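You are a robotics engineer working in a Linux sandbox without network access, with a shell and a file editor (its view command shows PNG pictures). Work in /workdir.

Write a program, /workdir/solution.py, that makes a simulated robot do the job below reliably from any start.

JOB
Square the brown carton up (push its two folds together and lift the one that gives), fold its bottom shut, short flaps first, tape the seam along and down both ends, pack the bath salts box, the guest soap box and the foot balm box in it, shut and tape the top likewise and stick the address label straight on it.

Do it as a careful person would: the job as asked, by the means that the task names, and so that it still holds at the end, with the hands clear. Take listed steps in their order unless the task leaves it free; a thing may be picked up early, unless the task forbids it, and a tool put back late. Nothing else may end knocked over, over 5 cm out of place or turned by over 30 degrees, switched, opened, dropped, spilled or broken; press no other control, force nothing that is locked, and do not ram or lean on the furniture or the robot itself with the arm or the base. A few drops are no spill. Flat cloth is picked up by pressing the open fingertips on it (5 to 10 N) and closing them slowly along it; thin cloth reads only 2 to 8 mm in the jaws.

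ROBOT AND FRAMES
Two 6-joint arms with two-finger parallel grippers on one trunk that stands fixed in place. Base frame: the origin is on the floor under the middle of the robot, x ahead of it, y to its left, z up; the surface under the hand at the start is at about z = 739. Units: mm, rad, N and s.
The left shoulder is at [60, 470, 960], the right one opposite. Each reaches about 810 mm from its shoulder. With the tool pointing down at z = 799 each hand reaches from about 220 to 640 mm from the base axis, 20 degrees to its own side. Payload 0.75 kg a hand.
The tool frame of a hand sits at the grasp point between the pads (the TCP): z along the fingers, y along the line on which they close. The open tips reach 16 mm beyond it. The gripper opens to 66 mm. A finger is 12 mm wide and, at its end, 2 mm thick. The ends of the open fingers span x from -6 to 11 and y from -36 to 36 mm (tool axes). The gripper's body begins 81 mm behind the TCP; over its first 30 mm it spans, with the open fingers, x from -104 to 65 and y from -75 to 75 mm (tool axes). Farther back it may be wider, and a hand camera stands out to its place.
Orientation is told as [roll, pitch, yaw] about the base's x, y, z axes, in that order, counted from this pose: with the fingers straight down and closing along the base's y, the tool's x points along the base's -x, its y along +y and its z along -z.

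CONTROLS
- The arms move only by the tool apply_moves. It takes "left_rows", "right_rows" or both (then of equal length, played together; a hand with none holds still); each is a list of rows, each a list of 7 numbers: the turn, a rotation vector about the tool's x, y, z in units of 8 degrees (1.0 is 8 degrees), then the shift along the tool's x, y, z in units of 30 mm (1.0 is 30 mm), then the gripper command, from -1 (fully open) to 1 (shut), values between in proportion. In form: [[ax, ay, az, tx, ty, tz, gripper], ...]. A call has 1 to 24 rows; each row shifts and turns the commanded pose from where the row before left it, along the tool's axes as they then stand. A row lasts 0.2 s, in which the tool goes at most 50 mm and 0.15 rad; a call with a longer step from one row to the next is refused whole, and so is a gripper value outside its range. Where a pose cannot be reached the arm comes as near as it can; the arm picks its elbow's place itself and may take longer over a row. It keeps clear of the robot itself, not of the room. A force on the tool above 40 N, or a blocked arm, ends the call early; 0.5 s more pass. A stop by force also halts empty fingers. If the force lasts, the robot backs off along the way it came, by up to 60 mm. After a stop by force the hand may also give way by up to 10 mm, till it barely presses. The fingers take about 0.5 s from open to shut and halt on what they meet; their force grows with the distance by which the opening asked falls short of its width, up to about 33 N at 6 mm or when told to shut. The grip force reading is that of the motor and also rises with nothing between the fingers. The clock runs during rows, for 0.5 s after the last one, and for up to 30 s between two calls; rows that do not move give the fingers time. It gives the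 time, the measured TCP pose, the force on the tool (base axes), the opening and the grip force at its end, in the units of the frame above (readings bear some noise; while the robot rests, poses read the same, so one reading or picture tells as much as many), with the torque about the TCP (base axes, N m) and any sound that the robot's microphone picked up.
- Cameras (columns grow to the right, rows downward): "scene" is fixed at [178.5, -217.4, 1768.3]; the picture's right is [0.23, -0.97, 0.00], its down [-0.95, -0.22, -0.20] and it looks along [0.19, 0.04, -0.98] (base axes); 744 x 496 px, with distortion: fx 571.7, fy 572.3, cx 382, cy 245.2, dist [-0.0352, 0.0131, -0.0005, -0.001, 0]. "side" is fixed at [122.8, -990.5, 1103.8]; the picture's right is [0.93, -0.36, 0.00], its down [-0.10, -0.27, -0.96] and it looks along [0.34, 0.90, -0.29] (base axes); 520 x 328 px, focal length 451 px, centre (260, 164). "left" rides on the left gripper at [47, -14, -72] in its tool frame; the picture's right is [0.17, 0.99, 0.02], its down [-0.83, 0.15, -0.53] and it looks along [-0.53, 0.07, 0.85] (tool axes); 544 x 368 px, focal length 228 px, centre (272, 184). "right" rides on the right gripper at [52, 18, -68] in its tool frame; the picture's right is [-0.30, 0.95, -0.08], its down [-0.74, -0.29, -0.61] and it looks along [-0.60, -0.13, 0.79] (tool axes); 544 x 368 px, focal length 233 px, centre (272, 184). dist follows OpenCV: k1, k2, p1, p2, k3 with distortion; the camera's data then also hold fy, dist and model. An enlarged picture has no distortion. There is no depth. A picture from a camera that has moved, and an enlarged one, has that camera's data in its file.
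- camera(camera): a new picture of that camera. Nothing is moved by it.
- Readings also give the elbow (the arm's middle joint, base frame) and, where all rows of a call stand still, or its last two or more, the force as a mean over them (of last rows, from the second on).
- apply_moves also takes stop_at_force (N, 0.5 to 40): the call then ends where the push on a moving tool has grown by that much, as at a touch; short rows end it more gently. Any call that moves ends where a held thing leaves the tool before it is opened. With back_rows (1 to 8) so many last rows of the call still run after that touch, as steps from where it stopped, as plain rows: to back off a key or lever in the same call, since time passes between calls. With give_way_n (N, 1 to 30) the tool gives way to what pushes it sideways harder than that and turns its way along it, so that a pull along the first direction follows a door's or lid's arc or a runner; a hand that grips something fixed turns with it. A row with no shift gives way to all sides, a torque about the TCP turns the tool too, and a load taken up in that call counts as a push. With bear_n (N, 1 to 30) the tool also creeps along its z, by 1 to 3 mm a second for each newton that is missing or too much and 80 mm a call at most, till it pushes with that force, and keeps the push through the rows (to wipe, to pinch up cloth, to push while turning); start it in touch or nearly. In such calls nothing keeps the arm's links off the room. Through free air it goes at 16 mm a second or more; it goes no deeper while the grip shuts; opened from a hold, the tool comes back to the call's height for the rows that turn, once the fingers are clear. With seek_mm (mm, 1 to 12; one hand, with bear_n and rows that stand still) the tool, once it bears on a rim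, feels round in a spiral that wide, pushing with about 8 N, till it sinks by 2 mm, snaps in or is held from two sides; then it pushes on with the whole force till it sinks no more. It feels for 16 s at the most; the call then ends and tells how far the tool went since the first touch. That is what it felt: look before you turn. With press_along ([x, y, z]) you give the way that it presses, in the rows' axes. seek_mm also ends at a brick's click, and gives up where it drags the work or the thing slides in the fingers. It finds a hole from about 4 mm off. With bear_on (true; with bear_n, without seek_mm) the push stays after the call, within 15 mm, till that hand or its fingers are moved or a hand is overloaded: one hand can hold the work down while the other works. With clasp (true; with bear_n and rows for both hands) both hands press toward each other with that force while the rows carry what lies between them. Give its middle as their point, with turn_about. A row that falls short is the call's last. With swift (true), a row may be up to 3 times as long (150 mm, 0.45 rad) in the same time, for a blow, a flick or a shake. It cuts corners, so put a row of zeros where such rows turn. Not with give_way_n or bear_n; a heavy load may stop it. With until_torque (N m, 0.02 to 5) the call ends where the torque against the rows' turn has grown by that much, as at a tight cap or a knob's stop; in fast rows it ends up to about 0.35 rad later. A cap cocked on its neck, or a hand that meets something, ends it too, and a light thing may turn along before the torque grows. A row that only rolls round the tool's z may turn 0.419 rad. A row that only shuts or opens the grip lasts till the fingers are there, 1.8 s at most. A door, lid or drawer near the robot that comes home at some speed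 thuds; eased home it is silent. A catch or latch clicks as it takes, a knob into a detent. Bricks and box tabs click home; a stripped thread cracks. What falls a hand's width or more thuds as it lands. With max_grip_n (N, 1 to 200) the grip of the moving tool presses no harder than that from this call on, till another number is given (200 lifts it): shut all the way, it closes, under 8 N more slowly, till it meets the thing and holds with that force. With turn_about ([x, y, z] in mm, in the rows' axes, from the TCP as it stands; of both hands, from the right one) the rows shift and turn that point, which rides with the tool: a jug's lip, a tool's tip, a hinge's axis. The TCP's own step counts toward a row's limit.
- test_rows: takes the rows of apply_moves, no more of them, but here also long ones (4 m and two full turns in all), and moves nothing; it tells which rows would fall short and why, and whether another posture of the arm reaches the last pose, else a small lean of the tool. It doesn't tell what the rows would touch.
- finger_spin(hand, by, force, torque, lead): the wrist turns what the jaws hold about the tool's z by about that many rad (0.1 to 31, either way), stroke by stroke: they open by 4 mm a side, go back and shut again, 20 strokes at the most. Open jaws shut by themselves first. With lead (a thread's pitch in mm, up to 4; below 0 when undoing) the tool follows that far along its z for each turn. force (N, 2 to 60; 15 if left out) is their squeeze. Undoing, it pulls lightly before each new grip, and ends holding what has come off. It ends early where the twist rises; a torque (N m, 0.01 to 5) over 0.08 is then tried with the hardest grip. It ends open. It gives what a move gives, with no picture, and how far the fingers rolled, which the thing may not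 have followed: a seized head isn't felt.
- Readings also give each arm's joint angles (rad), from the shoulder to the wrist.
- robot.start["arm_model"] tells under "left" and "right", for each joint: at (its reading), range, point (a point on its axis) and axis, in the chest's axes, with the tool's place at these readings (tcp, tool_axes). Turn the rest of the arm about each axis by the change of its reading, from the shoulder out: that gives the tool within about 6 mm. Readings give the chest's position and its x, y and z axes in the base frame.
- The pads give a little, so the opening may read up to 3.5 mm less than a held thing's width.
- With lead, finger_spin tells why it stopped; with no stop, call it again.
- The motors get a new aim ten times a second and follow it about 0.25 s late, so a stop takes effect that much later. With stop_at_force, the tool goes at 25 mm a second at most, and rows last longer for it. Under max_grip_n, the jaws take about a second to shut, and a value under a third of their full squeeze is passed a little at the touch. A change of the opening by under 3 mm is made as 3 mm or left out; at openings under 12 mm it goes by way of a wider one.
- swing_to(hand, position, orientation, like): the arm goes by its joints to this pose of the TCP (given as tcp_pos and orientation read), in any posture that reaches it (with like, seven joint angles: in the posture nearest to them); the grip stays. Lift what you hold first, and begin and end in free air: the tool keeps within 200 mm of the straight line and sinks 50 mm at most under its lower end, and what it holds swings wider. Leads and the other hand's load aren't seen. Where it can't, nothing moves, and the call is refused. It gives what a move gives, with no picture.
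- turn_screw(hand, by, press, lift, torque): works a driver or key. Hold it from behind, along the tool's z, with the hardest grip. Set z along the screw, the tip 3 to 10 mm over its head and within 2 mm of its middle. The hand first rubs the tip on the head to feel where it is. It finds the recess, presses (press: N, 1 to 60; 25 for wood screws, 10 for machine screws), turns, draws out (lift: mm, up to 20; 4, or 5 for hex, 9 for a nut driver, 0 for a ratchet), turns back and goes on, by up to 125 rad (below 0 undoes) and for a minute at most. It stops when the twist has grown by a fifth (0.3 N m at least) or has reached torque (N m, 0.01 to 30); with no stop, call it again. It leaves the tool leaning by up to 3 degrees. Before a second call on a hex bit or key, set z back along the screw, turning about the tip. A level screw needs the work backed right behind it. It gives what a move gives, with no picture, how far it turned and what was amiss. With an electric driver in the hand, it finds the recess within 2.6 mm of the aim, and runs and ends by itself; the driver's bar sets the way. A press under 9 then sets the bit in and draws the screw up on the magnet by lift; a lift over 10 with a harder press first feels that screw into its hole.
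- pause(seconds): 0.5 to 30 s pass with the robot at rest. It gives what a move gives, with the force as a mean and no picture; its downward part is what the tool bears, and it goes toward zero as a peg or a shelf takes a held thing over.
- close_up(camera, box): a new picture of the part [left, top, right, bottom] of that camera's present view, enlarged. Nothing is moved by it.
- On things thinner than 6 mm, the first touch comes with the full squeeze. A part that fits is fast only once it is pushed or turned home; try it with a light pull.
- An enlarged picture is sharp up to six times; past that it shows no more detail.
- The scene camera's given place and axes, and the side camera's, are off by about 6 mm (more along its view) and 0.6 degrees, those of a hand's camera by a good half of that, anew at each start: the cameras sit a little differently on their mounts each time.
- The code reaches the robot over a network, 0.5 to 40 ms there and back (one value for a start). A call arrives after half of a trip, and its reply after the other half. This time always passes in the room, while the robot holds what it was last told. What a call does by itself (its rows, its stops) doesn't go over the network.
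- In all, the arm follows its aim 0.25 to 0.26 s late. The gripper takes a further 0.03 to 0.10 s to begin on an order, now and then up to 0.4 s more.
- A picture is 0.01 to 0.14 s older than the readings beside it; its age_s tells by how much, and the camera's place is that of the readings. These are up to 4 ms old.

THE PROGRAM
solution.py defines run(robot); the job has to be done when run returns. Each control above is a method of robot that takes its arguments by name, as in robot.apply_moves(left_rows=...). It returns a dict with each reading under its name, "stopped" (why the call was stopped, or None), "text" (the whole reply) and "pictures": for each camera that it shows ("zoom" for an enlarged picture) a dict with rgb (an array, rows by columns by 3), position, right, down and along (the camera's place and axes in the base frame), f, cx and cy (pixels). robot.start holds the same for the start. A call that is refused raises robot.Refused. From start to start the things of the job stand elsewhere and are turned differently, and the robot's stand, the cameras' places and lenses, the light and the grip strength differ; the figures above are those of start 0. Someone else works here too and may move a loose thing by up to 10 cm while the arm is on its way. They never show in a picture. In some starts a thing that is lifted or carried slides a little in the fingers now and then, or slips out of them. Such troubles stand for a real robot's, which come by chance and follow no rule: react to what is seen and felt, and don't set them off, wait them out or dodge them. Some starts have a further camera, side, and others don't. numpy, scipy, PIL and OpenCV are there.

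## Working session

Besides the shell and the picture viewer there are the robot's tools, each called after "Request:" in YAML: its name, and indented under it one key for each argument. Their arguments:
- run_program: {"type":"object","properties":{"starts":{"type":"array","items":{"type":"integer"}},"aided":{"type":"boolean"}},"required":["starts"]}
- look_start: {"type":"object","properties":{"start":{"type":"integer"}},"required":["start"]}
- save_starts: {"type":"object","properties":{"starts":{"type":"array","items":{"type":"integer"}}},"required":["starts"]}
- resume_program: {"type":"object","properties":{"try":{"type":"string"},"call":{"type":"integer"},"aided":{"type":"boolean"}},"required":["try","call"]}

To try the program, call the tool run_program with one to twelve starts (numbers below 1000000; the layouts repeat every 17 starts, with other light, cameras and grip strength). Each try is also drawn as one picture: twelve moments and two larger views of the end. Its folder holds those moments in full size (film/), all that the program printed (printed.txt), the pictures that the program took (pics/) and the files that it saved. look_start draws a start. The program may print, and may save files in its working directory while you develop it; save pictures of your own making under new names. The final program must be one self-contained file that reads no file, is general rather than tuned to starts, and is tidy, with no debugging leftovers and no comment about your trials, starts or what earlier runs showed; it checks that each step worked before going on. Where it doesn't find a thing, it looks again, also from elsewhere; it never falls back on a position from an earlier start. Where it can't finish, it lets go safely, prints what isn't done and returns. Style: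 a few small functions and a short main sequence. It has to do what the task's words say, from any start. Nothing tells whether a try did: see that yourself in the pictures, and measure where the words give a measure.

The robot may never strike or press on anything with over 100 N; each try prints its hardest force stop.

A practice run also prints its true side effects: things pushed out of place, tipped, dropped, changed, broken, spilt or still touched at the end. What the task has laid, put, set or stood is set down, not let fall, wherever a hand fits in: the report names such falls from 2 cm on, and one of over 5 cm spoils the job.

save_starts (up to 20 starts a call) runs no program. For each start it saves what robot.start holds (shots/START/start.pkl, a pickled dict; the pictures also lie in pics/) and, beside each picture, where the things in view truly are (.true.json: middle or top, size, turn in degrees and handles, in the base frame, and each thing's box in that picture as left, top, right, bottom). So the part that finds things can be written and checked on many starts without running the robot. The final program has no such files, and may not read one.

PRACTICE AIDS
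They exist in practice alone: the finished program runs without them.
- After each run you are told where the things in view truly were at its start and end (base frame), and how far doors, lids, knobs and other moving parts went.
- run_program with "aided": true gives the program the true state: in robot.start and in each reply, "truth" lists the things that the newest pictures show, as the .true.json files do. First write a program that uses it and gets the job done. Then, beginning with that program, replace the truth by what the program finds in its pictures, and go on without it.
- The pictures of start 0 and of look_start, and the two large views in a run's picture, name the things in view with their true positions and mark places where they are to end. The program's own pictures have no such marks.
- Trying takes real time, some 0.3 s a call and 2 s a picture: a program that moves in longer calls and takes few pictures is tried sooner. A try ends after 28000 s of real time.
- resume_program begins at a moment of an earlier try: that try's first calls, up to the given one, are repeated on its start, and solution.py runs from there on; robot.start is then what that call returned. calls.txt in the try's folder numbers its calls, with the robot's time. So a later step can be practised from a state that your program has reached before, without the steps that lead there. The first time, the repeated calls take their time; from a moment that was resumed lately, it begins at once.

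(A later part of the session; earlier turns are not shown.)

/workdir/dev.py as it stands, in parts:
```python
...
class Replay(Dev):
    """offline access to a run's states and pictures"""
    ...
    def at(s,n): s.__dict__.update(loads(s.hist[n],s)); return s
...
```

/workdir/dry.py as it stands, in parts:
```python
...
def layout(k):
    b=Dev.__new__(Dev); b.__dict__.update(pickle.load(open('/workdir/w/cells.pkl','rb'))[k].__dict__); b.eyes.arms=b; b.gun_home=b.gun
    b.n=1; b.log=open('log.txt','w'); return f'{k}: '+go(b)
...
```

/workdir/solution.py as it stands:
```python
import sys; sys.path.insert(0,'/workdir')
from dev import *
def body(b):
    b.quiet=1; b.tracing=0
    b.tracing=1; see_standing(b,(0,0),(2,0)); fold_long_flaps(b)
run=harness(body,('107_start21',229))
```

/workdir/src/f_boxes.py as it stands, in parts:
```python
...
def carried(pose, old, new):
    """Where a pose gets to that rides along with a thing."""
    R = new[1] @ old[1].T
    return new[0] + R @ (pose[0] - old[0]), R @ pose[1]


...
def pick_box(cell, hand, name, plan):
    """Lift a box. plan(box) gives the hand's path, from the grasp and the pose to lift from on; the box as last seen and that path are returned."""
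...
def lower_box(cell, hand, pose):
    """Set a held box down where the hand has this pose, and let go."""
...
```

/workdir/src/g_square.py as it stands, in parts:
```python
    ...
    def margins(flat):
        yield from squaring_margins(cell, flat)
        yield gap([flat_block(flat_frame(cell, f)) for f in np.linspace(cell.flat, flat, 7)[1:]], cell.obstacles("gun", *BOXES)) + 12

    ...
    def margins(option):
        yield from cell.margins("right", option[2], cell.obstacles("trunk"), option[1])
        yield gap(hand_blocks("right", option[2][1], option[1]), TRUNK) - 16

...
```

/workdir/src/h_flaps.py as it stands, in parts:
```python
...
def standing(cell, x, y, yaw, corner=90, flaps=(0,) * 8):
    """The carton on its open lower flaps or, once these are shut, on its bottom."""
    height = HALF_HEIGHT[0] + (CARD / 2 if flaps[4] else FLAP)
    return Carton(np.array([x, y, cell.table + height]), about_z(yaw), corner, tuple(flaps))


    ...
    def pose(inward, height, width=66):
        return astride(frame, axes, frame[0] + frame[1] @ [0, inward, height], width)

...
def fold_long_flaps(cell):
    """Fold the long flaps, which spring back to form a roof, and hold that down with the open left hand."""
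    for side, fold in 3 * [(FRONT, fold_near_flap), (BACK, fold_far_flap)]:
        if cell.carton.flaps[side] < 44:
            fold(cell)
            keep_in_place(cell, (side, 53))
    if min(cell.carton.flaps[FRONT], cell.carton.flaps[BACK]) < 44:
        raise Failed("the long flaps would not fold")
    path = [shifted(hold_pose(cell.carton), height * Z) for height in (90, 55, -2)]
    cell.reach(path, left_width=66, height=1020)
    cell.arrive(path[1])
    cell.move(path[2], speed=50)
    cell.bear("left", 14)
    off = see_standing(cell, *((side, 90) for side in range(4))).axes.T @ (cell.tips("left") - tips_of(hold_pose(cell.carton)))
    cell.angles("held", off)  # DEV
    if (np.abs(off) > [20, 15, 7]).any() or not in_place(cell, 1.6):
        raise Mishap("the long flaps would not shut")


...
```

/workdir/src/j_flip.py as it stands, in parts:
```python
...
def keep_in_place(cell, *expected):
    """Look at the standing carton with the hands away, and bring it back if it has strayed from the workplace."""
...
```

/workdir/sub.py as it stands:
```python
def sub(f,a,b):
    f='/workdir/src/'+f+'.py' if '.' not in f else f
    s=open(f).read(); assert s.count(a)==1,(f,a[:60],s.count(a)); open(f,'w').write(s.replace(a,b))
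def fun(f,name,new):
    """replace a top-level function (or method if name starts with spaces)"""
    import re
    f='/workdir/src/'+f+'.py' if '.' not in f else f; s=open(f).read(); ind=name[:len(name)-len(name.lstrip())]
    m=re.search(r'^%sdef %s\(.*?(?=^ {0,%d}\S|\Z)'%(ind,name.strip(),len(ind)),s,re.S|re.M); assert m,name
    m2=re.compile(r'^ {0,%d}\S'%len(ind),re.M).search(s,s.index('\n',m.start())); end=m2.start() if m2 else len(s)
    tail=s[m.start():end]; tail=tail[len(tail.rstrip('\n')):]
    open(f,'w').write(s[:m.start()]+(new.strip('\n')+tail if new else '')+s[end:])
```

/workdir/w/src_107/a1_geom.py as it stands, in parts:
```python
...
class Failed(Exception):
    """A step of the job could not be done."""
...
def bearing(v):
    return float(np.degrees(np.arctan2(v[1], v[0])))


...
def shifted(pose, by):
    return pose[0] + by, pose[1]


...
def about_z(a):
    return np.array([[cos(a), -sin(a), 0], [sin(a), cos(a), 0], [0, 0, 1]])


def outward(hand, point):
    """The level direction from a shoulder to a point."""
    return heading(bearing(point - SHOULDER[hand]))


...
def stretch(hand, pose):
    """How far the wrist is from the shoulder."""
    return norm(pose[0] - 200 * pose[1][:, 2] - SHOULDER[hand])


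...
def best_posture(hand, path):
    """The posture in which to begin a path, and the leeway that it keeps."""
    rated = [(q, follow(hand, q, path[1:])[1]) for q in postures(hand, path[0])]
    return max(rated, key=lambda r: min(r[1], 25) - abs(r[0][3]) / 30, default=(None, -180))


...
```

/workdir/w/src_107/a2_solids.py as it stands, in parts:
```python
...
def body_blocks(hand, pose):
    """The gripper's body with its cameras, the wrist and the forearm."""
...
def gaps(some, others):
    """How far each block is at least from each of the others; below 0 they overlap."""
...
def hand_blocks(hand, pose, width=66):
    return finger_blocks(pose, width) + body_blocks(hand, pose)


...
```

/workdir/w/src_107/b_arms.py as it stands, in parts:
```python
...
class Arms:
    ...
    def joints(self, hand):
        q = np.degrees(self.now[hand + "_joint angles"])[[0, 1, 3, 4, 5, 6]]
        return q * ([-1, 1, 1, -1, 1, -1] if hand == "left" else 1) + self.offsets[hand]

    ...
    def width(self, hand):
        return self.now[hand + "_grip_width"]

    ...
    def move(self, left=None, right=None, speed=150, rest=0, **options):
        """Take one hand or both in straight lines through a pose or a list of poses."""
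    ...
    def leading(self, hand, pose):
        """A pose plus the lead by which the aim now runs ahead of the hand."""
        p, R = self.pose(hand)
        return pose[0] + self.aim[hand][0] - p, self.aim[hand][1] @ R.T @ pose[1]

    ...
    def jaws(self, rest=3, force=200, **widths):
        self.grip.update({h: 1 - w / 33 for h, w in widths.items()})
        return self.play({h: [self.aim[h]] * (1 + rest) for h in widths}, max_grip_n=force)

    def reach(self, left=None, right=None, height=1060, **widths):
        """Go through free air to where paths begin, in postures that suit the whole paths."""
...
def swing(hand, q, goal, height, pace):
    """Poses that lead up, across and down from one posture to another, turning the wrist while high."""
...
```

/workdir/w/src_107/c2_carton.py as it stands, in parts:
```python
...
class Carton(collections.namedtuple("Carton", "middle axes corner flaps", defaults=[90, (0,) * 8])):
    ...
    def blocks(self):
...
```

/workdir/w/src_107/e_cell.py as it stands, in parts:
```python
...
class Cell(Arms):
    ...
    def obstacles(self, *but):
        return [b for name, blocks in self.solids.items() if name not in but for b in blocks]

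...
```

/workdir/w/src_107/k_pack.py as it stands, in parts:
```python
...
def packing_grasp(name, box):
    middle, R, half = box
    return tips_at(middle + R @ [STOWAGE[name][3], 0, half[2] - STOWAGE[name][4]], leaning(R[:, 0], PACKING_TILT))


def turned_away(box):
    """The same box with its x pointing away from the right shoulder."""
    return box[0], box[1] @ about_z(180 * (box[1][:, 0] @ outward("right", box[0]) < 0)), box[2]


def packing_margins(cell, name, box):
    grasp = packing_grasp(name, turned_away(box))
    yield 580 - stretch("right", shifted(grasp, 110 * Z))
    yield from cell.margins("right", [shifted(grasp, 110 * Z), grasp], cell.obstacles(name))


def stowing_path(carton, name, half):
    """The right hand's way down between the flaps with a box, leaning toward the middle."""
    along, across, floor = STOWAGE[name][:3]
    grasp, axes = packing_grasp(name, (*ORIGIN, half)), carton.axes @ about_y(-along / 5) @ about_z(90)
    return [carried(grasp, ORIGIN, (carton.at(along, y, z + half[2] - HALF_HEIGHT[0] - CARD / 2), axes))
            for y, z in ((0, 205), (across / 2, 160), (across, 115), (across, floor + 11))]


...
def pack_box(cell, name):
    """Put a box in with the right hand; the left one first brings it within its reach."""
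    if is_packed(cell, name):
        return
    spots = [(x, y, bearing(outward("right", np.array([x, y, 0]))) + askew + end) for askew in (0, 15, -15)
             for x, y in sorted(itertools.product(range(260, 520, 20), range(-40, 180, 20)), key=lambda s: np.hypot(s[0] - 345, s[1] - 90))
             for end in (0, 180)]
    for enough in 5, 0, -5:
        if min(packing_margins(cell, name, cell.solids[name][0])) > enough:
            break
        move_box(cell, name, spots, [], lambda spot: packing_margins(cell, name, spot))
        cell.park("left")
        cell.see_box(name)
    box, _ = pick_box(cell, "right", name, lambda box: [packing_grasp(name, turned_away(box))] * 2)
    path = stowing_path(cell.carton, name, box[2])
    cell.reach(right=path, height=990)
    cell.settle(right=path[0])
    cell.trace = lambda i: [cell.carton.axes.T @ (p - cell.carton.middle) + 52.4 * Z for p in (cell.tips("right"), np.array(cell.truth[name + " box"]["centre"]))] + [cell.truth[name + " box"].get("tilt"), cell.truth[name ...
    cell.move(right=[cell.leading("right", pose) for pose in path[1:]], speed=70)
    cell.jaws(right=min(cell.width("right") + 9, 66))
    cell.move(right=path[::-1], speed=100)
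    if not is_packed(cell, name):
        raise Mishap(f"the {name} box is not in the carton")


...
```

```bash
cd /workdir && cat dev.py | cut -c1-260; cat w/whole.py; cat all.sh lg.sh rs.sh
```

```text
"""development harness: loads src/*.py into this namespace, logs, saves state for resume"""
import glob, pickle, time, traceback, os
for f in sorted(glob.glob('/workdir/src/*.py')): exec(compile(open(f).read(),f,'exec'))
np.set_printoptions(precision=1,suppress=True,linewidth=200)
from lib0 import project as proj0
import io
def dumps(d,me):
    class P(pickle.Pickler):
        def persistent_id(_,o): return 'me' if o is me else None
    f=io.BytesIO(); P(f).dump(d); return f.getvalue()
def loads(x,me):
    class U(pickle.Unpickler):
        def persistent_load(_,i): return me
    return U(io.BytesIO(x)).load()
def _vs(v): return {**{k:x for k,x in v.__dict__.items() if k not in('rgb','hue','vivid','bright','hiding')},'shape':v.hue.shape}
def _vl(v,d): v.__dict__.update(d); v.hue=np.broadcast_to(0,d['shape'])
View.__getstate__,View.__setstate__=_vs,_vl
class Dev(Cell):
    def __init__(s,robot,resume=None):
        s.n=0; s.hist={}; s.log=open('log.txt','w'); s.v={}; s.truth={}; s.t0=time.time()
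        if resume:
            s.robot=robot
            s.hist={k:v for k,v in pickle.load(open(f'/workdir/runs/{resume[0]}/hist.pkl','rb')).items() if k<=resume[1]}
            s.n=resume[1]; s.rising={h:0 for h in HANDS}; s.__dict__.update(loads(s.hist[s.n],s))
            s.__dict__.setdefault('edges',[(X,176),(-Y,-380)])
            if 'push' not in s.__dict__: s.push={h:Z*s.__dict__.get('load',{h:0})[h] for h in HANDS}
        else:
            Cell.__init__(s,robot); s.cams={c:{**p,'rgb':p['rgb'][:,:,:0]} for c,p in s.now['pictures'].items()}; s.note(s.now)
    def say(s,*a): print(f'[{s.n}]',*[round(x,1) if isinstance(x,float) else x for x in a],file=s.log,flush=True)
    def note(s,r):
        for t in r.get('truth',[]): s.truth[t['name'].replace('brown carton ','')]={**t,'n':s.n}
    def save(s,disk=False):
        d={k:v for k,v in s.__dict__.items() if k not in('robot','hist','log','t0','say','trace')}; d['now']={k:v for k,v in s.now.items() if k not in('pictures','truth','text')}
        s.hist[s.n]=dumps(d,s)
        if disk: pickle.dump(s.hist,open('hist.pkl','wb'))
    def call(s,name,**kw):
        s.save(); s.n+=1
        r=Arms.call(s,name,**kw); s.note(r)
        if name in('camera','close_up'):
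            pic=list(r['pictures'].values())[0]; pickle.dump(pic,open(f'p{s.n:04d}.pkl','wb'))
        if name=='apply_moves':
            extra=[l for l in r['text'].split('\n') if not l.startswith(('left_','right_','chest','t:','right joints allow','left joints allow','stops so far'))]
            if r['stopped'] or extra: s.say('STOP',extra)
        return r
    def move(s,left=None,right=None,rest=0,**kw):
        f=s.__dict__.pop('trace',None)
        if not f or not s.truth or not getattr(s,'tracing',1): return Arms.move(s,left,right,rest=rest,**kw)
        P=as_paths(left,right); N=max(map(len,P.values()))
        for i in range(N):
            ok=Arms.move(s,**{h:p[min(i,len(p)-1)] for h,p in P.items()},rest=rest*(i==N-1),**kw)
            try: s.angles(*f(i))
            except KeyError: s.angles()
            if not ok: return False
        return True
    def show(s,*hs):
        for h in hs or HANDS:
            p,R=s.pose(h); c=s.aim[h]
            s.say(h[0],'tips',s.tips(h),'e',p-c[0],'F',s.now[h+'_force'],'w',s.width(h))
    def zoom(s,c,P,half):
        pic=s.cams[c]; u,v=proj0(pic,P)[0]; H,W=pic['rgb'].shape[:2]
        d=min(half*pic['f']/((np.array(P)-pic['position'])@pic['along']),W/2); a=d*H/W
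        u=np.clip(u,d,W-d); v=np.clip(v,a,H-a)
        r=s.call('close_up',camera=c,box=[int(u-d),int(v-a),int(u+d),int(v+a)])['pictures']['zoom']
        cv2.imwrite(f'z{s.n:04d}.jpg',r['rgb'][...,::-1]); return r
    def snap(s,c):
        r=s.call('camera',camera=c)['pictures'][c]; cv2.imwrite(f'z{s.n:04d}.jpg',r['rgb'][...,::-1]); return r
    def angles(s,*pre):
        f=s.truth.get('brown carton',{})
        s.say(*pre,' '.join(f"{''.join(w[0] for w in k.split())}={t['now']:.0f}" for k,t in sorted(s.truth.items()) if 'now' in t and t['n']==s.n and abs(t['now'])>=1.5 and not(getattr(s,'quiet',0) and abs(t['now']-90)<3.5)),
              '|',*s.fresh([f.get(k) for k in('centre','yaw','tilt')]) if f.get('n')==s.n else '')
    def fresh(s,v):
        o=getattr(s,'lastc',None); w=np.r_[v[0],v[1],v[2] or 0]
        if o is not None and np.abs(o-w).max()<1.5: return ''
        s.lastc=w; return [w]
def harness(body,resume=None):
    def run(robot):
        b=Dev(robot,resume)
        try: body(b)
        except Exception: b.say(traceback.format_exc()[-900:])
        b.save(True); b.say('END t',b.now['t'],'real',time.time()-b.t0)
    return run
STEPS=[survey,square_up,seal,turn_over,pack,seal,stick_label,return_gun]
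def steps(b,first=0,last=8):
    b.quiet=1; b.tracing=0
    for i in range(max(first,b.n>0),last): STEPS[i](b); b.park(); b.say('== done',i,STEPS[i].__name__,np.r_[b.workplace.middle[:2],b.workplace.yaw] if i in(1,3) else '')
def tcarton(b):
    """true frame: centre, ex, n (front->back normal), up (toward bottom flaps), theta"""
    P={k:np.array(b.truth[k]['centre']) for k in('brown carton','back wall','left wall','right wall') if k in b.truth}
    if len(P)<3: return 0*Z,X,Y,Z,0
    if 'brown carton' in P and 'back wall' in P: C=(P['brown carton']+P['back wall'])/2
    else: C=(P['left wall']+P['right wall'])/2
    ex=unit(C-P['left wall'] if 'left wall' in P else P['right wall']-C); w=unit(P['back wall']-C if 'back wall' in P else C-P['brown carton'])
    up=unit(np.cross(ex,w)); return C,ex,np.cross(up,ex),up,0
def hgap(b,L=None,R=None):
    L=L or b.aim['left']; R=R or b.aim['right']
    return round(gaps(body_blocks('left',L)+finger_blocks(L,33*(1-b.grip['left'])),body_blocks('right',R)+finger_blocks(R,33*(1-b.grip['right']))).min())
class Replay(Dev):
    """offline access to a run's states and pictures"""
    def __init__(s,d):
        s.d=d if '/' in d else '/workdir/runs/'+d; s.hist=pickle.load(open(s.d+'/hist.pkl','rb')); s.pics=sorted(int(f[-8:-4]) for f in glob.glob(s.d+'/p[0-9]*.pkl'))
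    def at(s,n): s.__dict__.update(loads(s.hist[n],s)); return s
    def call(s,name,**kw):
        p=pickle.load(open(f'{s.d}/p{s.n:04d}.pkl','rb')); return {'pictures':{kw['camera']:p,'zoom':p}}
    def view(s,E,n):
        off=s.__dict__.get('offsets'); s.at(n); s.offsets=off or s.offsets; p=s.call(0,camera='x')['pictures']['x']; w=E.whole
        c='scene' if p['position'][2]>1500 else min(HANDS,key=lambda h:norm(s.pose(h)[0]-p['position']))
        v=E.look(c); E.whole=w or E.whole; return v
def draw(v,blocks,im=None,col=(255,0,0),pose=None):
    im=((v.rgb*1.15).clip(0,1)*255).astype(np.uint8)[...,::-1].copy() if im is None else im; pose=pose or v.pose
    r=rims(blocks,pose[0],4); P=placed(blocks,r[:,0].astype(int),r[:,1:4])
    for p in v.pixels(P[depths(blocks,pose[0],P)>-1],pose).round().astype(int):
        if 0<=p[0]<im.shape[1] and 0<=p[1]<im.shape[0]: im[p[1],p[0]]=col
    return im
def sheet(ims,cols,w,h=None,f='/workdir/w/a.png'):
    h=h or w*2//3; out=np.zeros((h*((len(ims)-1)//cols+1),w*cols,3),np.uint8)
    for i,m in enumerate(ims):
        k=min(w/m.shape[1],h/m.shape[0]); m=cv2.resize(m,(int(m.shape[1]*k),int(m.shape[0]*k)),interpolation=cv2.INTER_AREA if k<1 else cv2.INTER_CUBIC); out[i//cols*h:,i%cols*w:][:m.shape[0],:m.shape[1]]=m
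    cv2.imwrite(f,out)
def tgun(b):
    t=b.truth['red tape gun']; c=np.array(t['centre']); d=unit(c-t['handles'][0]); y=-b.pose('right')[1][:,1]
    z=unit(np.cross(d,y)); return c,np.column_stack([d,np.cross(z,d),z])@about_z(-10.2)
def getview(r,n,cam='scene'):
    r.at(n-1); E=r.eyes; r.n=n; E.arms=r; w=E.whole; v=E.look(cam); E.whole=w; return v
import sys; sys.path.insert(0,'/workdir')
from dev import *
def body(b): steps(b)
run=harness(body)
#!/bin/bash
# logs of the last run number (TAIL lines each)
cd /workdir; r=${1:-$(ls runs | tail -1 | cut -c1-3)}; for d in $(ls -dv runs/${r}_*); do echo "## $d"; grep -E "${G:-.}" $d/log.txt | sed 's/ bw=[0-9]*//; s/ rw=[0-9]*//g; s/\.0\b//g; s/  */ /g; s/, / /g' | cut -c1-${W:-200} | tail -${TAIL:-8}; done
#!/bin/bash
# lg.sh rundir from to : compact log between call numbers
awk -v a=${2:-0} -v b=${3:-99999} '{if(match($0,/^\[[0-9]+\]/))n=substr($0,2,RLENGTH-2)+0; if(n>=a&&n<=b)print}' /workdir/runs/$1/log.txt | grep -E "${G:-.}" | grep -vE '^ +[~^]+$' | sed "s/ bw=[0-9]*//; s/ rw=[0-9]*//g; s/\([0-9]\)\.[0-9]\?/\1/g; s/  */ /g; s/, / /g; s/\[ /[/g; s/ \]/]/g; s/STOP \['heard: \(.*\)'\]/\1/; s/ | *$//" | cut -c1-${W:-170}
#!/bin/bash
# rs.sh rundir call 'body code' : write a resuming solution.py
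printf "import sys; sys.path.insert(0,'/workdir')\nfrom dev import *\ndef body(b):\n    b.quiet=1; b.tracing=0\n    $3\nrun=harness(body,('$1',$2))\n" > /workdir/solution.py
```

```bash
cd /workdir && export OMP_NUM_THREADS=1 && cat > w/pk.py <<'E'
import sys; sys.path.insert(0,'/workdir')
from dev import *
r=Replay('107_start22').at(359); box=r.solids['bath salts'][0]; r.at(362); g=r.pose('right'); r.at(363)
print(box[0],bearing(box[1][:,0]),r.carton.middle,r.carton.yaw)
path=stowing_path(r.carton,'bath salts',box[2]); q=best_posture('right',path)[0]
for H in (990,1040):
  print(H)
  for p in swing('right',r.joints('right'),q,H,1):
    b=carried(box,g,p); print(p[0].round(), b[0].round(), round(np.degrees(np.arccos(b[1][2,2]))), round(gap([(*b,box[2])],r.carton.blocks())), round(stretch('right',p)))
r=Replay('107_start25')
for n in sorted(r.hist):
    r.at(n)
    if r.carton is not None and r.carton.flaps[4] and r.pose('right')[0][1]>30 and r.pose('right')[0][2]<800 :
        print(n,r.pose('right')[0].round(),gaps(hand_blocks('right',r.pose('right')),r.carton.blocks()).min(1)[8:].round(),r.now['right_force'],r.carton.middle,r.carton.yaw)
E
python3 w/pk.py | cut -c1-170
```

```text
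[359.8  79.4 750.7] 76.53118896484375 [ 404.3 -160.2  783.1] -51.14611374209054
990
[352.  70. 895.] [346.  51. 881.] 3 30 554
[337.  43. 920.] [331.  24. 907.] 4 19 534
[323.  17. 946.] [317.  -3. 932.] 4 10 514
[308. -10. 971.] [303. -30. 957.] 4 33 494
[318. -50. 990.] [310. -68. 976.] 3 45 469
[338. -69. 990.] [328. -86. 976.] 2 43 461
[359. -89. 990.] [ 346. -104.  975.] 3 43 454
[ 379. -108.  990.] [ 365. -122.  975.] 3 44 448
[ 399. -128.  990.] [ 384. -139.  975.] 4 41 443
[ 406. -135.  971.] [ 390. -146.  956.] 4 24 441
1040
[354.  75. 899.] [349.  55. 885.] 2 32 557
[342.  53. 929.] [337.  33. 915.] 2 23 541
[330.  31. 959.] [325.  11. 944.] 2 19 524
[318.   9. 988.] [313. -10. 973.] 1 47 508
[ 306.  -13. 1018.] [ 301.  -32. 1002.] 1 71 493
[ 318.  -50. 1040.] [ 311.  -67. 1024.] 4 90 473
[ 338.  -69. 1040.] [ 329.  -85. 1023.] 5 90 465
[ 359.  -89. 1040.] [ 347. -103. 1023.] 6 89 458
[ 379. -108. 1040.] [ 366. -121. 1023.] 7 88 452
[ 399. -128. 1040.] [ 385. -138. 1023.] 9 83 447
[ 406. -135. 1001.] [ 390. -145.  985.] 6 49 442
[ 406. -135.  971.] [ 390. -146.  956.] 4 24 441
305 [386.  75. 773.] [ 7. 35. 23. 13. 25.] [-1.0, 0.2, 3.7] [ 406.1 -160.6  792.6] -54.30093736702665
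306 [388.  77. 773.] [ 9. 35. 23. 13. 25.] [-6.1, -9.4, 2.8] [ 406.1 -160.6  792.6] -54.30093736702665
307 [392.  77. 775.] [10. 32. 21. 10. 23.] [2.0, 2.7, 1.2] [ 406.1 -160.6  792.6] -54.30093736702665
319 [469.  67. 800.] [40. 36. 11. 10. 33.] [-6.4, -10.8, 17.4] [ 406.1 -160.6  792.6] -54.30093736702665
320 [470.  70. 797.] [43. 39. 12. 11. 29.] [-11.5, -17.4, 15.9] [ 406.1 -160.6  792.6] -54.30093736702665
321 [470.  70. 797.] [43. 39. 13. 11. 29.] [-6.5, -13.6, 21.6] [ 406.1 -160.6  792.6] -54.30093736702665
322 [469.  70. 797.] [43. 39. 12. 11. 30.] [-7.7, -11.5, 6.1] [ 406.1 -160.6  792.6] -54.30093736702665
338 [464.  62. 772.] [35. 34.  4. -3.  9.] [1.7, 2.2, 2.6] [ 406.1 -160.6  792.6] -54.30093736702665
339 [464.  63. 773.] [36. 35.  6. -1. 10.] [-8.5, -11.0, 0.5] [ 406.1 -160.6  792.6] -54.30093736702665
340 [464.  64. 773.] [36. 36.  6. -0. 10.] [-4.5, -5.1, 1.8] [ 406.1 -160.6  792.6] -54.30093736702665
```

```bash
cd /workdir && export OMP_NUM_THREADS=1 && cat > w/pk.py <<'E'
import sys; sys.path.insert(0,'/workdir')
from dev import *
r=Replay('107_start25').at(305)
c=standing(r,412,-168,-51,90,(0,)*4+(90,)*4)
for y in range(20,141,20):
    s=''
    for x in range(260,461,40):
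        box=(np.array([x,y,r.table+20]),about_z(bearing(outward('right',np.array([x,y,0])))),np.array([55,26,20]))
        g=packing_grasp('bath salts',box); G=gaps(hand_blocks('right',g),c.blocks()).min(1)
        s+=f' | {min(G[8:11]):3.0f} {G[11]:3.0f} {G[-1]:3.0f} t{gap(hand_blocks("right",g),TRUNK):3.0f} s{stretch("right",shifted(g,110*Z)):3.0f}'
    print(y,s)
for d in sorted(glob.glob('/workdir/runs/107_*')):
  r=Replay(d); last=None
  for n in sorted(r.hist):
    r.at(n)
    if r.carton is not None and r.carton.flaps[4] and r.pose('right')[0][1]>0 and r.pose('right')[0][2]<800 and r.grip['right']==1 and (last is None or n>last+3):
        last=n; print(d[-2:],n,r.pose('right')[0].round(),gaps(hand_blocks('right',r.pose('right')),r.carton.blocks()).min(1)[8:].round(),r.now['right_force'])
E
python3 w/pk.py | cut -c1-190
```

```text
20  |  37  53  62 t  3 s474 |  13  33  43 t 39 s490 | -11  12  25 t 78 s509 | -18  -8   6 t116 s529 | -20 -26   4 t155 s551 |  -6 -11   8 t194 s576
40  |  53  67  73 t  3 s493 |  28  47  56 t 39 s508 |   4  27  37 t 78 s526 |  -2   6  19 t116 s546 |  -6 -11   5 t155 s567 |  10   3  13 t183 s591
60  |  68  82  84 t  3 s511 |  44  61  66 t 39 s526 |  20  41  49 t 78 s543 |  17  20  31 t116 s562 |   8   4  17 t155 s584 |  26  18  14 t156 s606
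80  |  84  96  92 t  3 s529 |  59  76  75 t 39 s544 |  35  55  58 t 78 s560 |  35  34  41 t116 s579 |  24  20  24 t155 s600 |  42  33  33 t194 s622
100  |  99 110  98 t  3 s548 |  75  90  81 t 39 s562 |  50  69  64 t 78 s578 |  52  48  45 t117 s596 |  40  34  34 t155 s616 |  59  48  48 t194 s638
120  | 115 125  99 t  3 s566 |  90 104  82 t 40 s580 |  65  84  61 t 78 s596 |  71  63  63 t117 s614 |  57  48  48 t155 s633 |  76  63  63 t194 s655
140  | 130 139  93 t  3 s585 | 105 119  72 t 40 s598 |  82  98  98 t 78 s614 |  88  77  77 t117 s631 |  75  63  63 t155 s650 |  93  79  79 t194 s671
18 312 [347.  99. 769.] [25. 69. 57. 46. 51.] [-0.1, 1.2, 1.2]
18 350 [340.  85. 767.] [19. 64. 52. 41. 48.] [-4.4, -7.3, 1.7]
18 388 [343.  86. 769.] [13. 57. 45. 34. 43.] [5.3, 10.0, -4.3]
22 361 [365.  99. 766.] [42. 44. 26. 16. 28.] [6.2, 12.2, -3.2]
25 306 [388.  77. 773.] [ 9. 35. 23. 13. 25.] [-6.1, -9.4, 2.8]
25 322 [469.  70. 797.] [43. 39. 12. 11. 30.] [-7.7, -11.5, 6.1]
25 339 [464.  63. 773.] [36. 35.  6. -1. 10.] [-8.5, -11.0, 0.5]
26 335 [369.  94. 775.] [24. 55. 43. 32. 39.] [1.3, 1.0, 1.8]
26 372 [363.  85. 777.] [14. 52. 41. 30. 38.] [5.6, 10.1, -3.6]
26 394 [365.  86. 776.] [13. 57. 47. 37. 43.] [-4.0, -8.3, 2.3]
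26 432 [364.  85. 781.] [13. 49. 37. 27. 38.] [0.6, 1.5, 1.6]
29 312 [371.  75. 768.] [ 9. 58. 53. 44. 48.] [-2.3, -4.1, 2.2]
29 368 [363.  87. 765.] [26. 43. 25. 13. 25.] [-1.3, -1.4, 2.0]
29 406 [340.  89. 767.] [24. 55. 36. 25. 36.] [5.5, 10.5, -4.2]
32 338 [346.  99. 763.] [44. 85. 70. 57. 55.] [4.1, 9.3, -2.8]
32 381 [339.  84. 762.] [36. 77. 61. 49. 52.] [-3.0, -5.8, 2.0]
32 400 [322.  55. 763.] [19. 59. 43. 31. 40.] [2.4, 3.6, -3.2]
32 432 [341.  85. 765.] [35. 76. 60. 49. 53.] [-1.0, -1.9, 2.6]
33 356 [344.  97. 773.] [25. 69. 56. 46. 50.] [5.0, 10.5, -3.7]
33 390 [339.  88. 772.] [21. 65. 53. 42. 48.] [-4.4, -7.0, 1.5]
33 422 [339.  86. 774.] [20. 64. 52. 42. 48.] [1.0, 1.4, 2.2]
```

```bash
cd /workdir && export OMP_NUM_THREADS=1 && cat > w/e.py <<'E'
from sub import *
sub('h_flaps','''hold that down with the open left hand."""
''','''hold that down with the open left hand."""
    keep_in_place(cell, *((side, min(cell.carton.flaps[side], 53)) for side in (FRONT, BACK)))
''')
sub('k_pack','''    yield from cell.margins("right", [shifted(grasp, 110 * Z), grasp], cell.obstacles(name))''','''    yield gap(body_blocks("right", grasp), cell.solids["carton"]) - 25
    yield from cell.margins("right", [shifted(grasp, 110 * Z), grasp], cell.obstacles(name))''')
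sub('k_pack','s[0] - 345, s[1] - 90','s[0] - 320, s[1] - 100')
sub('k_pack','''    box, _ = pick_box(cell, "right", name, lambda box: [packing_grasp(name, turned_away(box))] * 2)
    path = stowing_path(cell.carton, name, box[2])
    cell.reach(right=path, height=990)
''','''    box, (grasp, _) = pick_box(cell, "right", name, lambda box: [packing_grasp(name, turned_away(box))] * 2)
    above, path = shifted(grasp, 200 * Z - 30 * outward("right", box[0])), stowing_path(cell.carton, name, box[2])
    cell.move(right=above)
    cell.reach(right=path, height=1030)
''')
sub('k_pack','''    cell.move(right=[cell.leading("right", pose) for pose in path[1:]], speed=70)
    cell.jaws(right=min(cell.width("right") + 9, 66))
    cell.move(right=path[::-1], speed=100)
''','''    if cell.move(right=[cell.leading("right", pose) for pose in path[1:]], speed=70):
        cell.jaws(right=min(cell.width("right") + 9, 66))
        cell.move(right=path[::-1], speed=100)
    else:
        cell.move(right=path[0], speed=100)
        cell.reach(right=[above, grasp], height=1030)
        lower_box(cell, "right", grasp)
        cell.move(right=above)
''')
E
python3 w/e.py 2>&1 || PYTHONPATH=/workdir python3 w/e.py; cp w/whole.py solution.py; python3 dry.py | cut -c1-420
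```

```text
0: t=90 calls=66  FAILED there is no room to stand the carton up best:22<stand_up:235<square_up:287
1: t=76 calls=55  FAILED there is no room to stand the carton up best:22<stand_up:235<square_up:287
2: t=109 calls=81  FAILED there is no room to stand the carton up best:22<stand_up:235<square_up:287
3: t=62 calls=42  FAILED there is no room to stand the carton up best:22<stand_up:235<square_up:287
4: t=89 calls=60  FAILED there is no room to stand the carton up best:22<stand_up:235<square_up:287
5: t=51 calls=32  FAILED there is no room to stand the carton up best:22<stand_up:235<square_up:287
6: t=81 calls=41  FAILED there is no room to stand the carton up best:22<stand_up:235<square_up:287
7: t=87 calls=54  FAILED there is no room to stand the carton up best:22<stand_up:235<square_up:287
8: t=53 calls=34  FAILED there is no room to stand the carton up best:22<stand_up:235<square_up:287
9: t=66 calls=44  FAILED there is no room to stand the carton up best:22<stand_up:235<square_up:287
10: t=80 calls=56 left j2 -0 pick_box:40<move_box:79 FAILED there is no room to stand the carton up best:22<stand_up:235<square_up:287
11: t=82 calls=56  FAILED there is no room to stand the carton up best:22<stand_up:235<square_up:287
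12: t=55 calls=34  FAILED there is no room to stand the carton up best:22<stand_up:235<square_up:287
13: t=59 calls=39  FAILED there is no room to stand the carton up best:22<stand_up:235<square_up:287
14: t=100 calls=79 right leaflet -3 shove:100<slide_flat:120 FAILED there is no room to stand the carton up best:22<stand_up:235<square_up:287
15: t=69 calls=48  FAILED there is no room to stand the carton up best:22<stand_up:235<square_up:287
16: t=69 calls=43  FAILED there is no room to stand the carton up best:22<stand_up:235<square_up:287
```

```bash
cd /workdir && cat src/i_tape.py
```

```text
# ---------------------------------------------------------------- taping

ORIGIN = np.zeros(3), np.eye(3)
HANDLE, NOSE, DROOP = np.array([-46, -18, -3]), np.array([154, -51, -29]), 42
END, TOP = LONG / 2 + CARD + 12, HALF_HEIGHT[0] + CARD + 12


def gun_grasp(gun, tilt, twist=0):
    return gun[0] + gun[1] @ HANDLE, gun[1] @ leaning(heading(twist), tilt, 180)


USUAL_HOLD = shifted(gun_grasp(ORIGIN, DROOP + 7), [-9, 0, -7])  # it sags a little once it hangs free


def gun_lift(gun, tilt, twist):
    """The hand's path from above the handle on; the gun turns in a light grip while its nose rests on the table."""
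    grasp = gun_grasp(gun, tilt, twist)
    path = [shifted(grasp, -70 * grasp[1][:, 2]), grasp]
    for t, lift in (0.5, 0), (1, 0), (1, 90):
        lean = tilt + t * (min(tilt, 6) - tilt)
        place = gun[0] + gun[1] @ (NOSE + about_y(t * (DROOP - lean)) @ (HANDLE - NOSE)) + lift * Z
        beyond = max(0, norm((place - SHOULDER["right"])[:2]) - 560)
        path.append((place - t * beyond * outward("right", place), gun_grasp(gun, lean, twist)[1]))
    return path


def plan_lift(cell, gun):
    def margins(path):
        yield from cell.margins("right", path, cell.obstacles("gun", "trunk"))
        yield gap(hand_blocks("right", path[1]), TRUNK) - 18

    return best((gun_lift(gun, tilt, twist) for tilt in (0, 10, 20, 28, 36, -12, -24) for twist in (0, 7, -7, 14, -14)),
                margins, 8, "grasp the tape gun")


def pick_gun(cell):
    at_home = cell.gun is cell.gun_home and bool(cell.solids["gun"])
    for again in range(6):
        if again or not cell.solids["gun"]:
            cell.park("right")
            cell.see_gun()
            cell.gun_home = cell.gun if at_home else cell.gun_home
        before, path = cell.gun, plan_lift(cell, cell.gun)
        cell.reach(right=path, right_width=66, height=1000)
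        if (seen := refind_gun(cell.eyes.look("right"), cell.gun)) or again % 2:
            cell.say("gun", seen and (before[1].T @ (seen[0] - before[0]), rotvec(seen[1] @ before[1].T)[2]), refind_gun.dbg[1] * 100)  # DEV
            path = [carried(pose, before, seen or before) for pose in path]
            cell.arrive(right=path[1], speed=80)
            cell.jaws(right=0, force=12, rest=5)
            cell.gun_hold, cell.solids["gun"], at_home = USUAL_HOLD, [], False
            if cell.move(right=path[2:4], speed=80) and cell.jaws(right=0) and cell.move(right=path[4]) and 18 < cell.width("right") < 26:
                cell.push["right"] = 4.3 * Z
                return
            cell.jaws(right=66)
            cell.move(right=path[4])
    raise Failed("the tape gun could not be picked up")


def put_gun(cell, place):
    """Lay the gun down, nose first."""
    slid = place[1] @ (cell.gun_hold[0] - HANDLE) * [0.7, 0.7, 0]
    path = [shifted(pose, slid) for pose in plan_lift(cell, place)[::-1]]
    cell.reach(right=path, height=min(1080, cell.aim["right"][0][2] + 60))
    cell.arrive(right=shifted(path[1], 10 * Z), within=4)
    cell.push["right"] = 0 * Z
    cell.move(right=path[1:4], speed=60)
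    cell.jaws(right=66)
    cell.move(right=path[4])
    cell.gun, cell.solids["gun"] = place, gun_blocks(place)


@persistent
def move_gun(cell, place):
    pick_gun(cell)
    put_gun(cell, place)
    cell.park()


def return_gun(cell):
    """See to it that the gun lies where it was found."""
    for _ in range(4):
        cell.see_gun()
        cell.say("gun lies", cell.gun_home[1].T @ (cell.gun[0] - cell.gun_home[0]), rotvec(cell.gun[1] @ cell.gun_home[1].T)[2])  # DEV
        if norm(cell.gun[0] - cell.gun_home[0]) < 32 and norm(rotvec(cell.gun[1] @ cell.gun_home[1].T)) < 18:
            return
        move_gun(cell, cell.gun_home)
    raise Failed("the tape gun does not lie in its place")


def clear_gun(cell, needed):
    """Lay the gun aside for the time being, if it lies where room is needed."""
    def margins(place):
        yield gap(gun_blocks(place), needed) - 10
        yield gap(gun_blocks(place), cell.obstacles("gun")) - 10
        yield norm((place[0] + place[1] @ HANDLE - SHOULDER["right"])[:2]) - 250
        yield 620 - norm((place[0] + place[1] @ HANDLE - SHOULDER["right"])[:2])

    if gap(cell.solids["gun"], needed) < 5:
        shifts = sorted(itertools.product(range(-60, 61, 20), range(0, -221, -20), [0]), key=norm)
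        move_gun(cell, best((shifted(cell.gun_home, by) for by in shifts), margins, 15, "lay the tape gun aside"))


def gun_at(carton, along, height, lean, aside=0):
    """The upright gun with its roller at a place by the seam; the lean is positive with the handle ahead."""
    R = about_z(carton.yaw) @ about_y(-lean) @ np.column_stack([-Z, X, -Y])
    return carton.at(along, aside, height) - R @ ROLLER, R


def holding(cell, gun):
    """The pose of the right hand that brings the gun in it into a pose."""
    return carried(cell.gun_hold, ORIGIN, gun)


def see_held_gun(cell):
    """Measure how the gun sits in the fingers."""
    hand, before = cell.pose("right"), cell.gun_hold

    def hold(x):
        return before[0] + x[:3], turn(x[3:], 1) @ before[1]

    def blocks(x):
        gun = carried(ORIGIN, hold(x), hand)
        return ([block(*gun, [-150, -28, -15], [-28, -7, 15]), block(gun[0] + gun[1] @ ROLLER, gun[1] @ about_z(117), [0, 11, -24], [100, 12, 24])]
                + disc(gun, ROLL, 53, -24, 24, 9) + disc(gun, ROLLER, 12, -24, 24, 4))

    view = cell.eyes.look("scene", np.r_[corners(blocks(np.zeros(6))) + [40, 40, 0], corners(blocks(np.zeros(6))) - [40, 40, 0]])
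    mask = view.mask(AMBER) | view.mask(RED)
    x, seen = max((fit(lambda x: [(view, view.pose, blocks(x), mask)], [0, 0, 0, 0, droop, 0], [5, 1.5, 4, 1, 8, 1], (20, 8, 4))
                   for droop in (0, -8, 8)), key=lambda result: result[1][0])
    cell.gun_hold = hold(x) if seen[0] > 0.4 else before
    cell.dbg = view, blocks(x), mask  # DEV
    cell.say("hold", cell.gun_hold[0], rotvec(cell.gun_hold[1] @ leaning(X, 0, 180).T), seen * 100)  # DEV


def roller_path(cell, steps):
    return [holding(cell, gun_at(cell.carton, *step)) for step in steps]


READY = [(END + 22, TOP, -25), (END + 22, 30, -36)]
UP_AND_OVER = [(END - 22, 54, -46), (END - 14, TOP + 4, -46), (END - 15, TOP + 18, -38), (94, TOP + 10, -20),
               (92, TOP - 15, -12, -7), (40, TOP - 15, 0, -8)]
ALONG = [(-20, TOP - 15, 12, -8), (-70, TOP - 15, 22, -6)]
OVER = [(-108, TOP - 15, 40, -3), (-END - 4, TOP - 8, 54), (-END - 12, TOP - 8, 56), (-END - 4, 40, 61)]


def steady_pose(carton):
    """The left hand on the far flap, beside the gun's way."""
    return tips_at(carton.at(0, 52, HALF_HEIGHT[0] + CARD), leaning(heading(carton.yaw - 42), 64))


def roll(cell, steps, speed=50):
    """Run the roller through places by the seam. Tells what was heard."""
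    cell.sounds.clear()
    cell.trace = lambda i: [(np.array(steps[i]), cell.carton.axes.T @ (T[0] + T[1] @ ROLLER - cell.carton.middle), cell.carton.axes.T @ rotvec(T[1] @ gun_at(cell.carton, *steps[i])[1].T), "M", 10 * cell.carton.axes[:, 1] @ cell.now["right_moment"]) for T in [tgun(cell)]][0]  # DEV
    if not cell.move(right=roller_path(cell, steps), speed=speed):
        raise Mishap("the tape gun was stopped on its way")
    return cell.sounds


def stick(cell, end, height, lean, overlaps):
    """Press the roller on an end wall, ever harder, till the tape is heard to take. Gives how far in to aim along that wall."""
    for overlap in overlaps:
        if "rip" in roll(cell, [(end * (END - overlap), height, lean)]):
            break
    return end * (END - overlap - 4 - 2 * end)


def roller_place(cell):
    gun = carried(ORIGIN, cell.gun_hold, cell.pose("right"))
    return cell.carton.axes.T @ (gun[0] + gun[1] @ ROLLER - cell.carton.middle)


def feel_top(cell):
    """Correct the height of the gun in the fingers while its roller stands on the carton."""
    cell.say("felt", roller_place(cell) - TOP * Z)  # DEV
    cell.gun_hold = shifted(cell.gun_hold, (roller_place(cell)[2] - TOP) * carried(ORIGIN, cell.gun_hold, cell.pose("right"))[1][2])


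def lift_left_hand(cell):
    if cell.push["left"].any():
        cell.bear("left", 0)
        cell.grip["left"] = 1
        cell.move([shifted(cell.aim["left"], 40 * Z), shifted(steady_pose(cell.carton), 40 * Z + 130 * heading(cell.carton.yaw + 135))])


def lay_strip(cell):
    """Lay a strip up the right end, along the seam and down the left end, where the blade cuts it."""
    roll(cell, [(END + 4, 22, -43)])
    along = stick(cell, 1, 24, -44, (22, 26, 30))
    roll(cell, [(along, 24, -44), (along, 46, -44)] + UP_AND_OVER)
    lift_left_hand(cell)
    feel_top(cell)
    roll(cell, ALONG)
    steady = steady_pose(cell.carton)
    steady = shifted(steady, max(0, stretch("left", steady) - 588) * (cell.carton.axes @ [-1, 0.3, 0]))
    cell.move([shifted(steady, h * Z) for h in (30, -2)], speed=100)
    cell.bear("left", 11)
    roll(cell, OVER)
    if roller_place(cell)[2] > 45:  # it still hangs on the edge
        roll(cell, [(-END - 24, TOP, 52), (-END - 16, 40, 58), OVER[-1]])
    along = stick(cell, -1, 44, 61, (30, 34, 38))
    roll(cell, [(along, 44, 61), (along, 10, 58), (along, 14, 55)])
    for lean in 46, 40, 34:
        if "snap" in roll(cell, [(along, 14, lean)]):
            break


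def tape_seam(cell):
    """Fetch the gun, tape the seam that the left hand holds shut, and lay the gun down again."""
    pick_gun(cell)
    cell.reach(right=roller_path(cell, READY + UP_AND_OVER + ALONG + OVER), height=1080)
    see_held_gun(cell)
    with contextlib.suppress(Mishap):
        lay_strip(cell)
    along, _, height = np.clip(roller_place(cell) * [1.35, 1, 1], -150, 150)
    roll(cell, [(along, height + 6, -along / 4.5), (along, TOP + 40, -along / 5)])
    lift_left_hand(cell)
    cell.park("left")
    roll(cell, [(x, TOP + 50, -x / 10) for x in (max(along, 0), 90)], 150)
    if not cell.holds_gun():
        raise Mishap("the tape gun slipped out of the fingers")
    put_gun(cell, cell.gun_home if cell.carton.flaps[4] else cell.gun)


def tape_shows(view, carton, places):
    """For places (along, height) on the tape's way, whether their colour differs from that of the card beside them."""
    rgb = sample(view.rgb, view.pixels(np.array([[carton.at(x, y, z) for y in (-11, -6, 6, 11, -48, -40, 40, 48)] for x, z in places])))
    tint = (rgb[..., 2] + 0.01) / (rgb[..., 0] + 0.01)
    tape_shows.dbg = 100 * (np.median(tint[:, :4], axis=1) - np.median(tint[:, 4:], axis=1))  # DEV
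    return np.abs(np.median(tint[:, :4], axis=1) - np.median(tint[:, 4:], axis=1)) > 0.08


def is_taped(cell):
    """Look whether the tape runs along the seam and down both ends."""
    cell.park()
    carton = see_standing(cell)
    shown = [tape_shows(cell.eyes.around(carton.middle, 170), carton, [(x, TOP - 14) for x in range(-100, 101, 10)]).mean()]
    cell.say("tape", tape_shows.dbg.round())  # DEV
    cell.reach(eased("left", tips_at(carton.at(-200, 0, 70), leaning(heading(carton.yaw - 15), 30))),
               eased("right", tips_at(carton.at(175, 0, 70), leaning(-carton.axes[:, 0], 35, 180))), left_width=66, right_width=66, height=1000)
    for hand, end in ("left", -1), ("right", 1):
        shown.append(tape_shows(cell.eyes.look(hand), carton, [(end * (END - 12), z) for z in range(36, 17, -3)]).mean())
        cell.say("tape", tape_shows.dbg.round())  # DEV
    cell.park()
    cell.say("shown", shown)  # DEV
    return min(shown) > 0.8
```

```bash
cd /workdir && export OMP_NUM_THREADS=1 && diff <(sed -n '/^def stand_up/,/^def push_square/p' w/src_107/g_square.py) <(sed -n '/^def stand_up/,/^def push_square/p' src/g_square.py); cat w/tube.py; cat > w/su.py <<'E'
import sys; sys.path.insert(0,'/workdir')
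import dry, dev
from dry import *
ob=dev.best
def nb(options,margins,enough,what):
    if what=='stand the carton up':
        options=list(options)
        for o in options: print(np.array(list(margins(o))).round())
        raise Failed('x')
    return ob(options,margins,enough,what)
dev.best=nb
import solution; dry.solution=solution
for k in sys.argv[1:]: print(layout(int(k))[:60])
E
python3 w/su.py 5
```

```text
8c8
<     def path(roll):
---
>     def path(roll, back, lift):
11,12c11,12
<         return [hook_pose(tube, roll, 60), hook, pinch] + [
<             carried(pinch, raised, shifted(between(raised, goal, t), lift * Z)) for t, lift in ((0, 105), (0.5, 65), (1, 0))]
---
>         steps = [(t, [-back * (1 - t * t), 0, lift - 90 * t]) for t in np.linspace(0, 1, 5)] + [(1, 0)]
>         return [hook_pose(tube, roll, 60), hook, pinch] + [carried(pinch, raised, shifted(between(raised, goal, t), by)) for t, by in steps]
14c14,21
<     way = best(map(path, (90, -90)), lambda p: cell.margins("right", p, cell.obstacles()), 20, "stand the carton up")
---
>     def margins(way):
>         yield from cell.margins("right", way[3:], cell.obstacles())
>         yield 4 * best_posture("right", way)[1]
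>         for pose in way[3:-1]:
>             yield gap(Carton(*carried(raised, way[2], pose), tube.corner).blocks(), cell.obstacles("trunk")) / 2
> 
>     way = best(itertools.starmap(path, itertools.product((90, -90), (20, 50), (140, 120))), margins, 18, "stand the carton up")
>     cell.say("stand", np.array(list(margins(way))).round())  # DEV
21a29,30
>     if not cell.holds("right"):
>         raise Mishap("the fingers missed the flap")
import sys; sys.path.insert(0,'/workdir')
from dev import *
for d in sorted(glob.glob('/workdir/runs/%s_*'%sys.argv[1])):
    m=re.search(r'\[(\d+)\] hooked',open(d+'/log.txt').read())
    if not m: continue
    r=Replay(d).at(int(m[1])); tube=r.carton; corner=tube.corner
    goal=Carton(np.array([445,-150,r.table+222])-WIDE/2*heading(corner-70),about_z(-70),corner)
    far_edge, tipping = tube.at(0, -WIDE / 2 * sin(tube.corner), -HALF_HEIGHT[0] - FLAP), turn(tube.axes[:, 0], -45)
    raised = carried(tube, (far_edge, np.eye(3)), (far_edge, tipping))
    edge = tube.at(WIDE / 2 * cos(tube.corner) - 25, WIDE / 2 * sin(tube.corner) + CARD / 2, HALF_HEIGHT[0] + FLAP)
    hook = hook_pose(tube, 90); pinch = far_edge + tipping @ (edge - far_edge) + hook[1][:, 2] * (hook[1][:, 2] @ (hook[0] - edge)), hook[1]
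    way=[pinch]+[carried(pinch, raised, shifted(between(raised, goal, t), lift * Z)) for t, lift in ((0, 105), (0.5, 65), (1, 0))]
    P=[Carton(*carried(raised,pinch,between(a,b,t)),corner).blocks() for a,b in zip(way,way[1:]) for t in np.linspace(0,1,6)]
    r.at(int(m[1])+4); f=r.truth.get('back bottom flap'); p,R=r.pose('right')
    print(d[-2:],round(tube.yaw),{k:(round(min(g)),int(np.argmin(g))) for k,b in r.solids.items() for g in [[gap(B,b) for B in P]] if min(g)<40},f and (R.T@(np.array(f['centre'])-p)).round(), r.truth['brown carton']['centre'][2]-r.table//1)
[-175.  269.  296.  292.  266.  241.  220. -720.   47.   42.   44.   47.   52.]
[-175.  268.  282.  275.  258.  228.  220. -720.   44.   35.   34.   37.   42.]
[-175.  272.  284.  281.  259.  241.  220. -720.   51.   45.   44.   48.   52.]
[-175.  257.  273.  272.  249.  228.  220. -720.   48.   35.   34.   39.   42.]
[-175.  269.  296.  292.  266.  241.  220. -720.   47.   42.   44.   47.   52.]
[-175.  268.  282.  275.  258.  228.  220. -720.   44.   35.   34.   37.   42.]
[-175.  272.  284.  281.  259.  241.  220. -720.   51.   45.   44.   48.   52.]
[-175.  257.  273.  272.  249.  228.  220. -720.   48.   35.   34.   39.   42.]
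5: t=51 calls=32  FAILED x nb:9<stand_up:235<square_up:287
```

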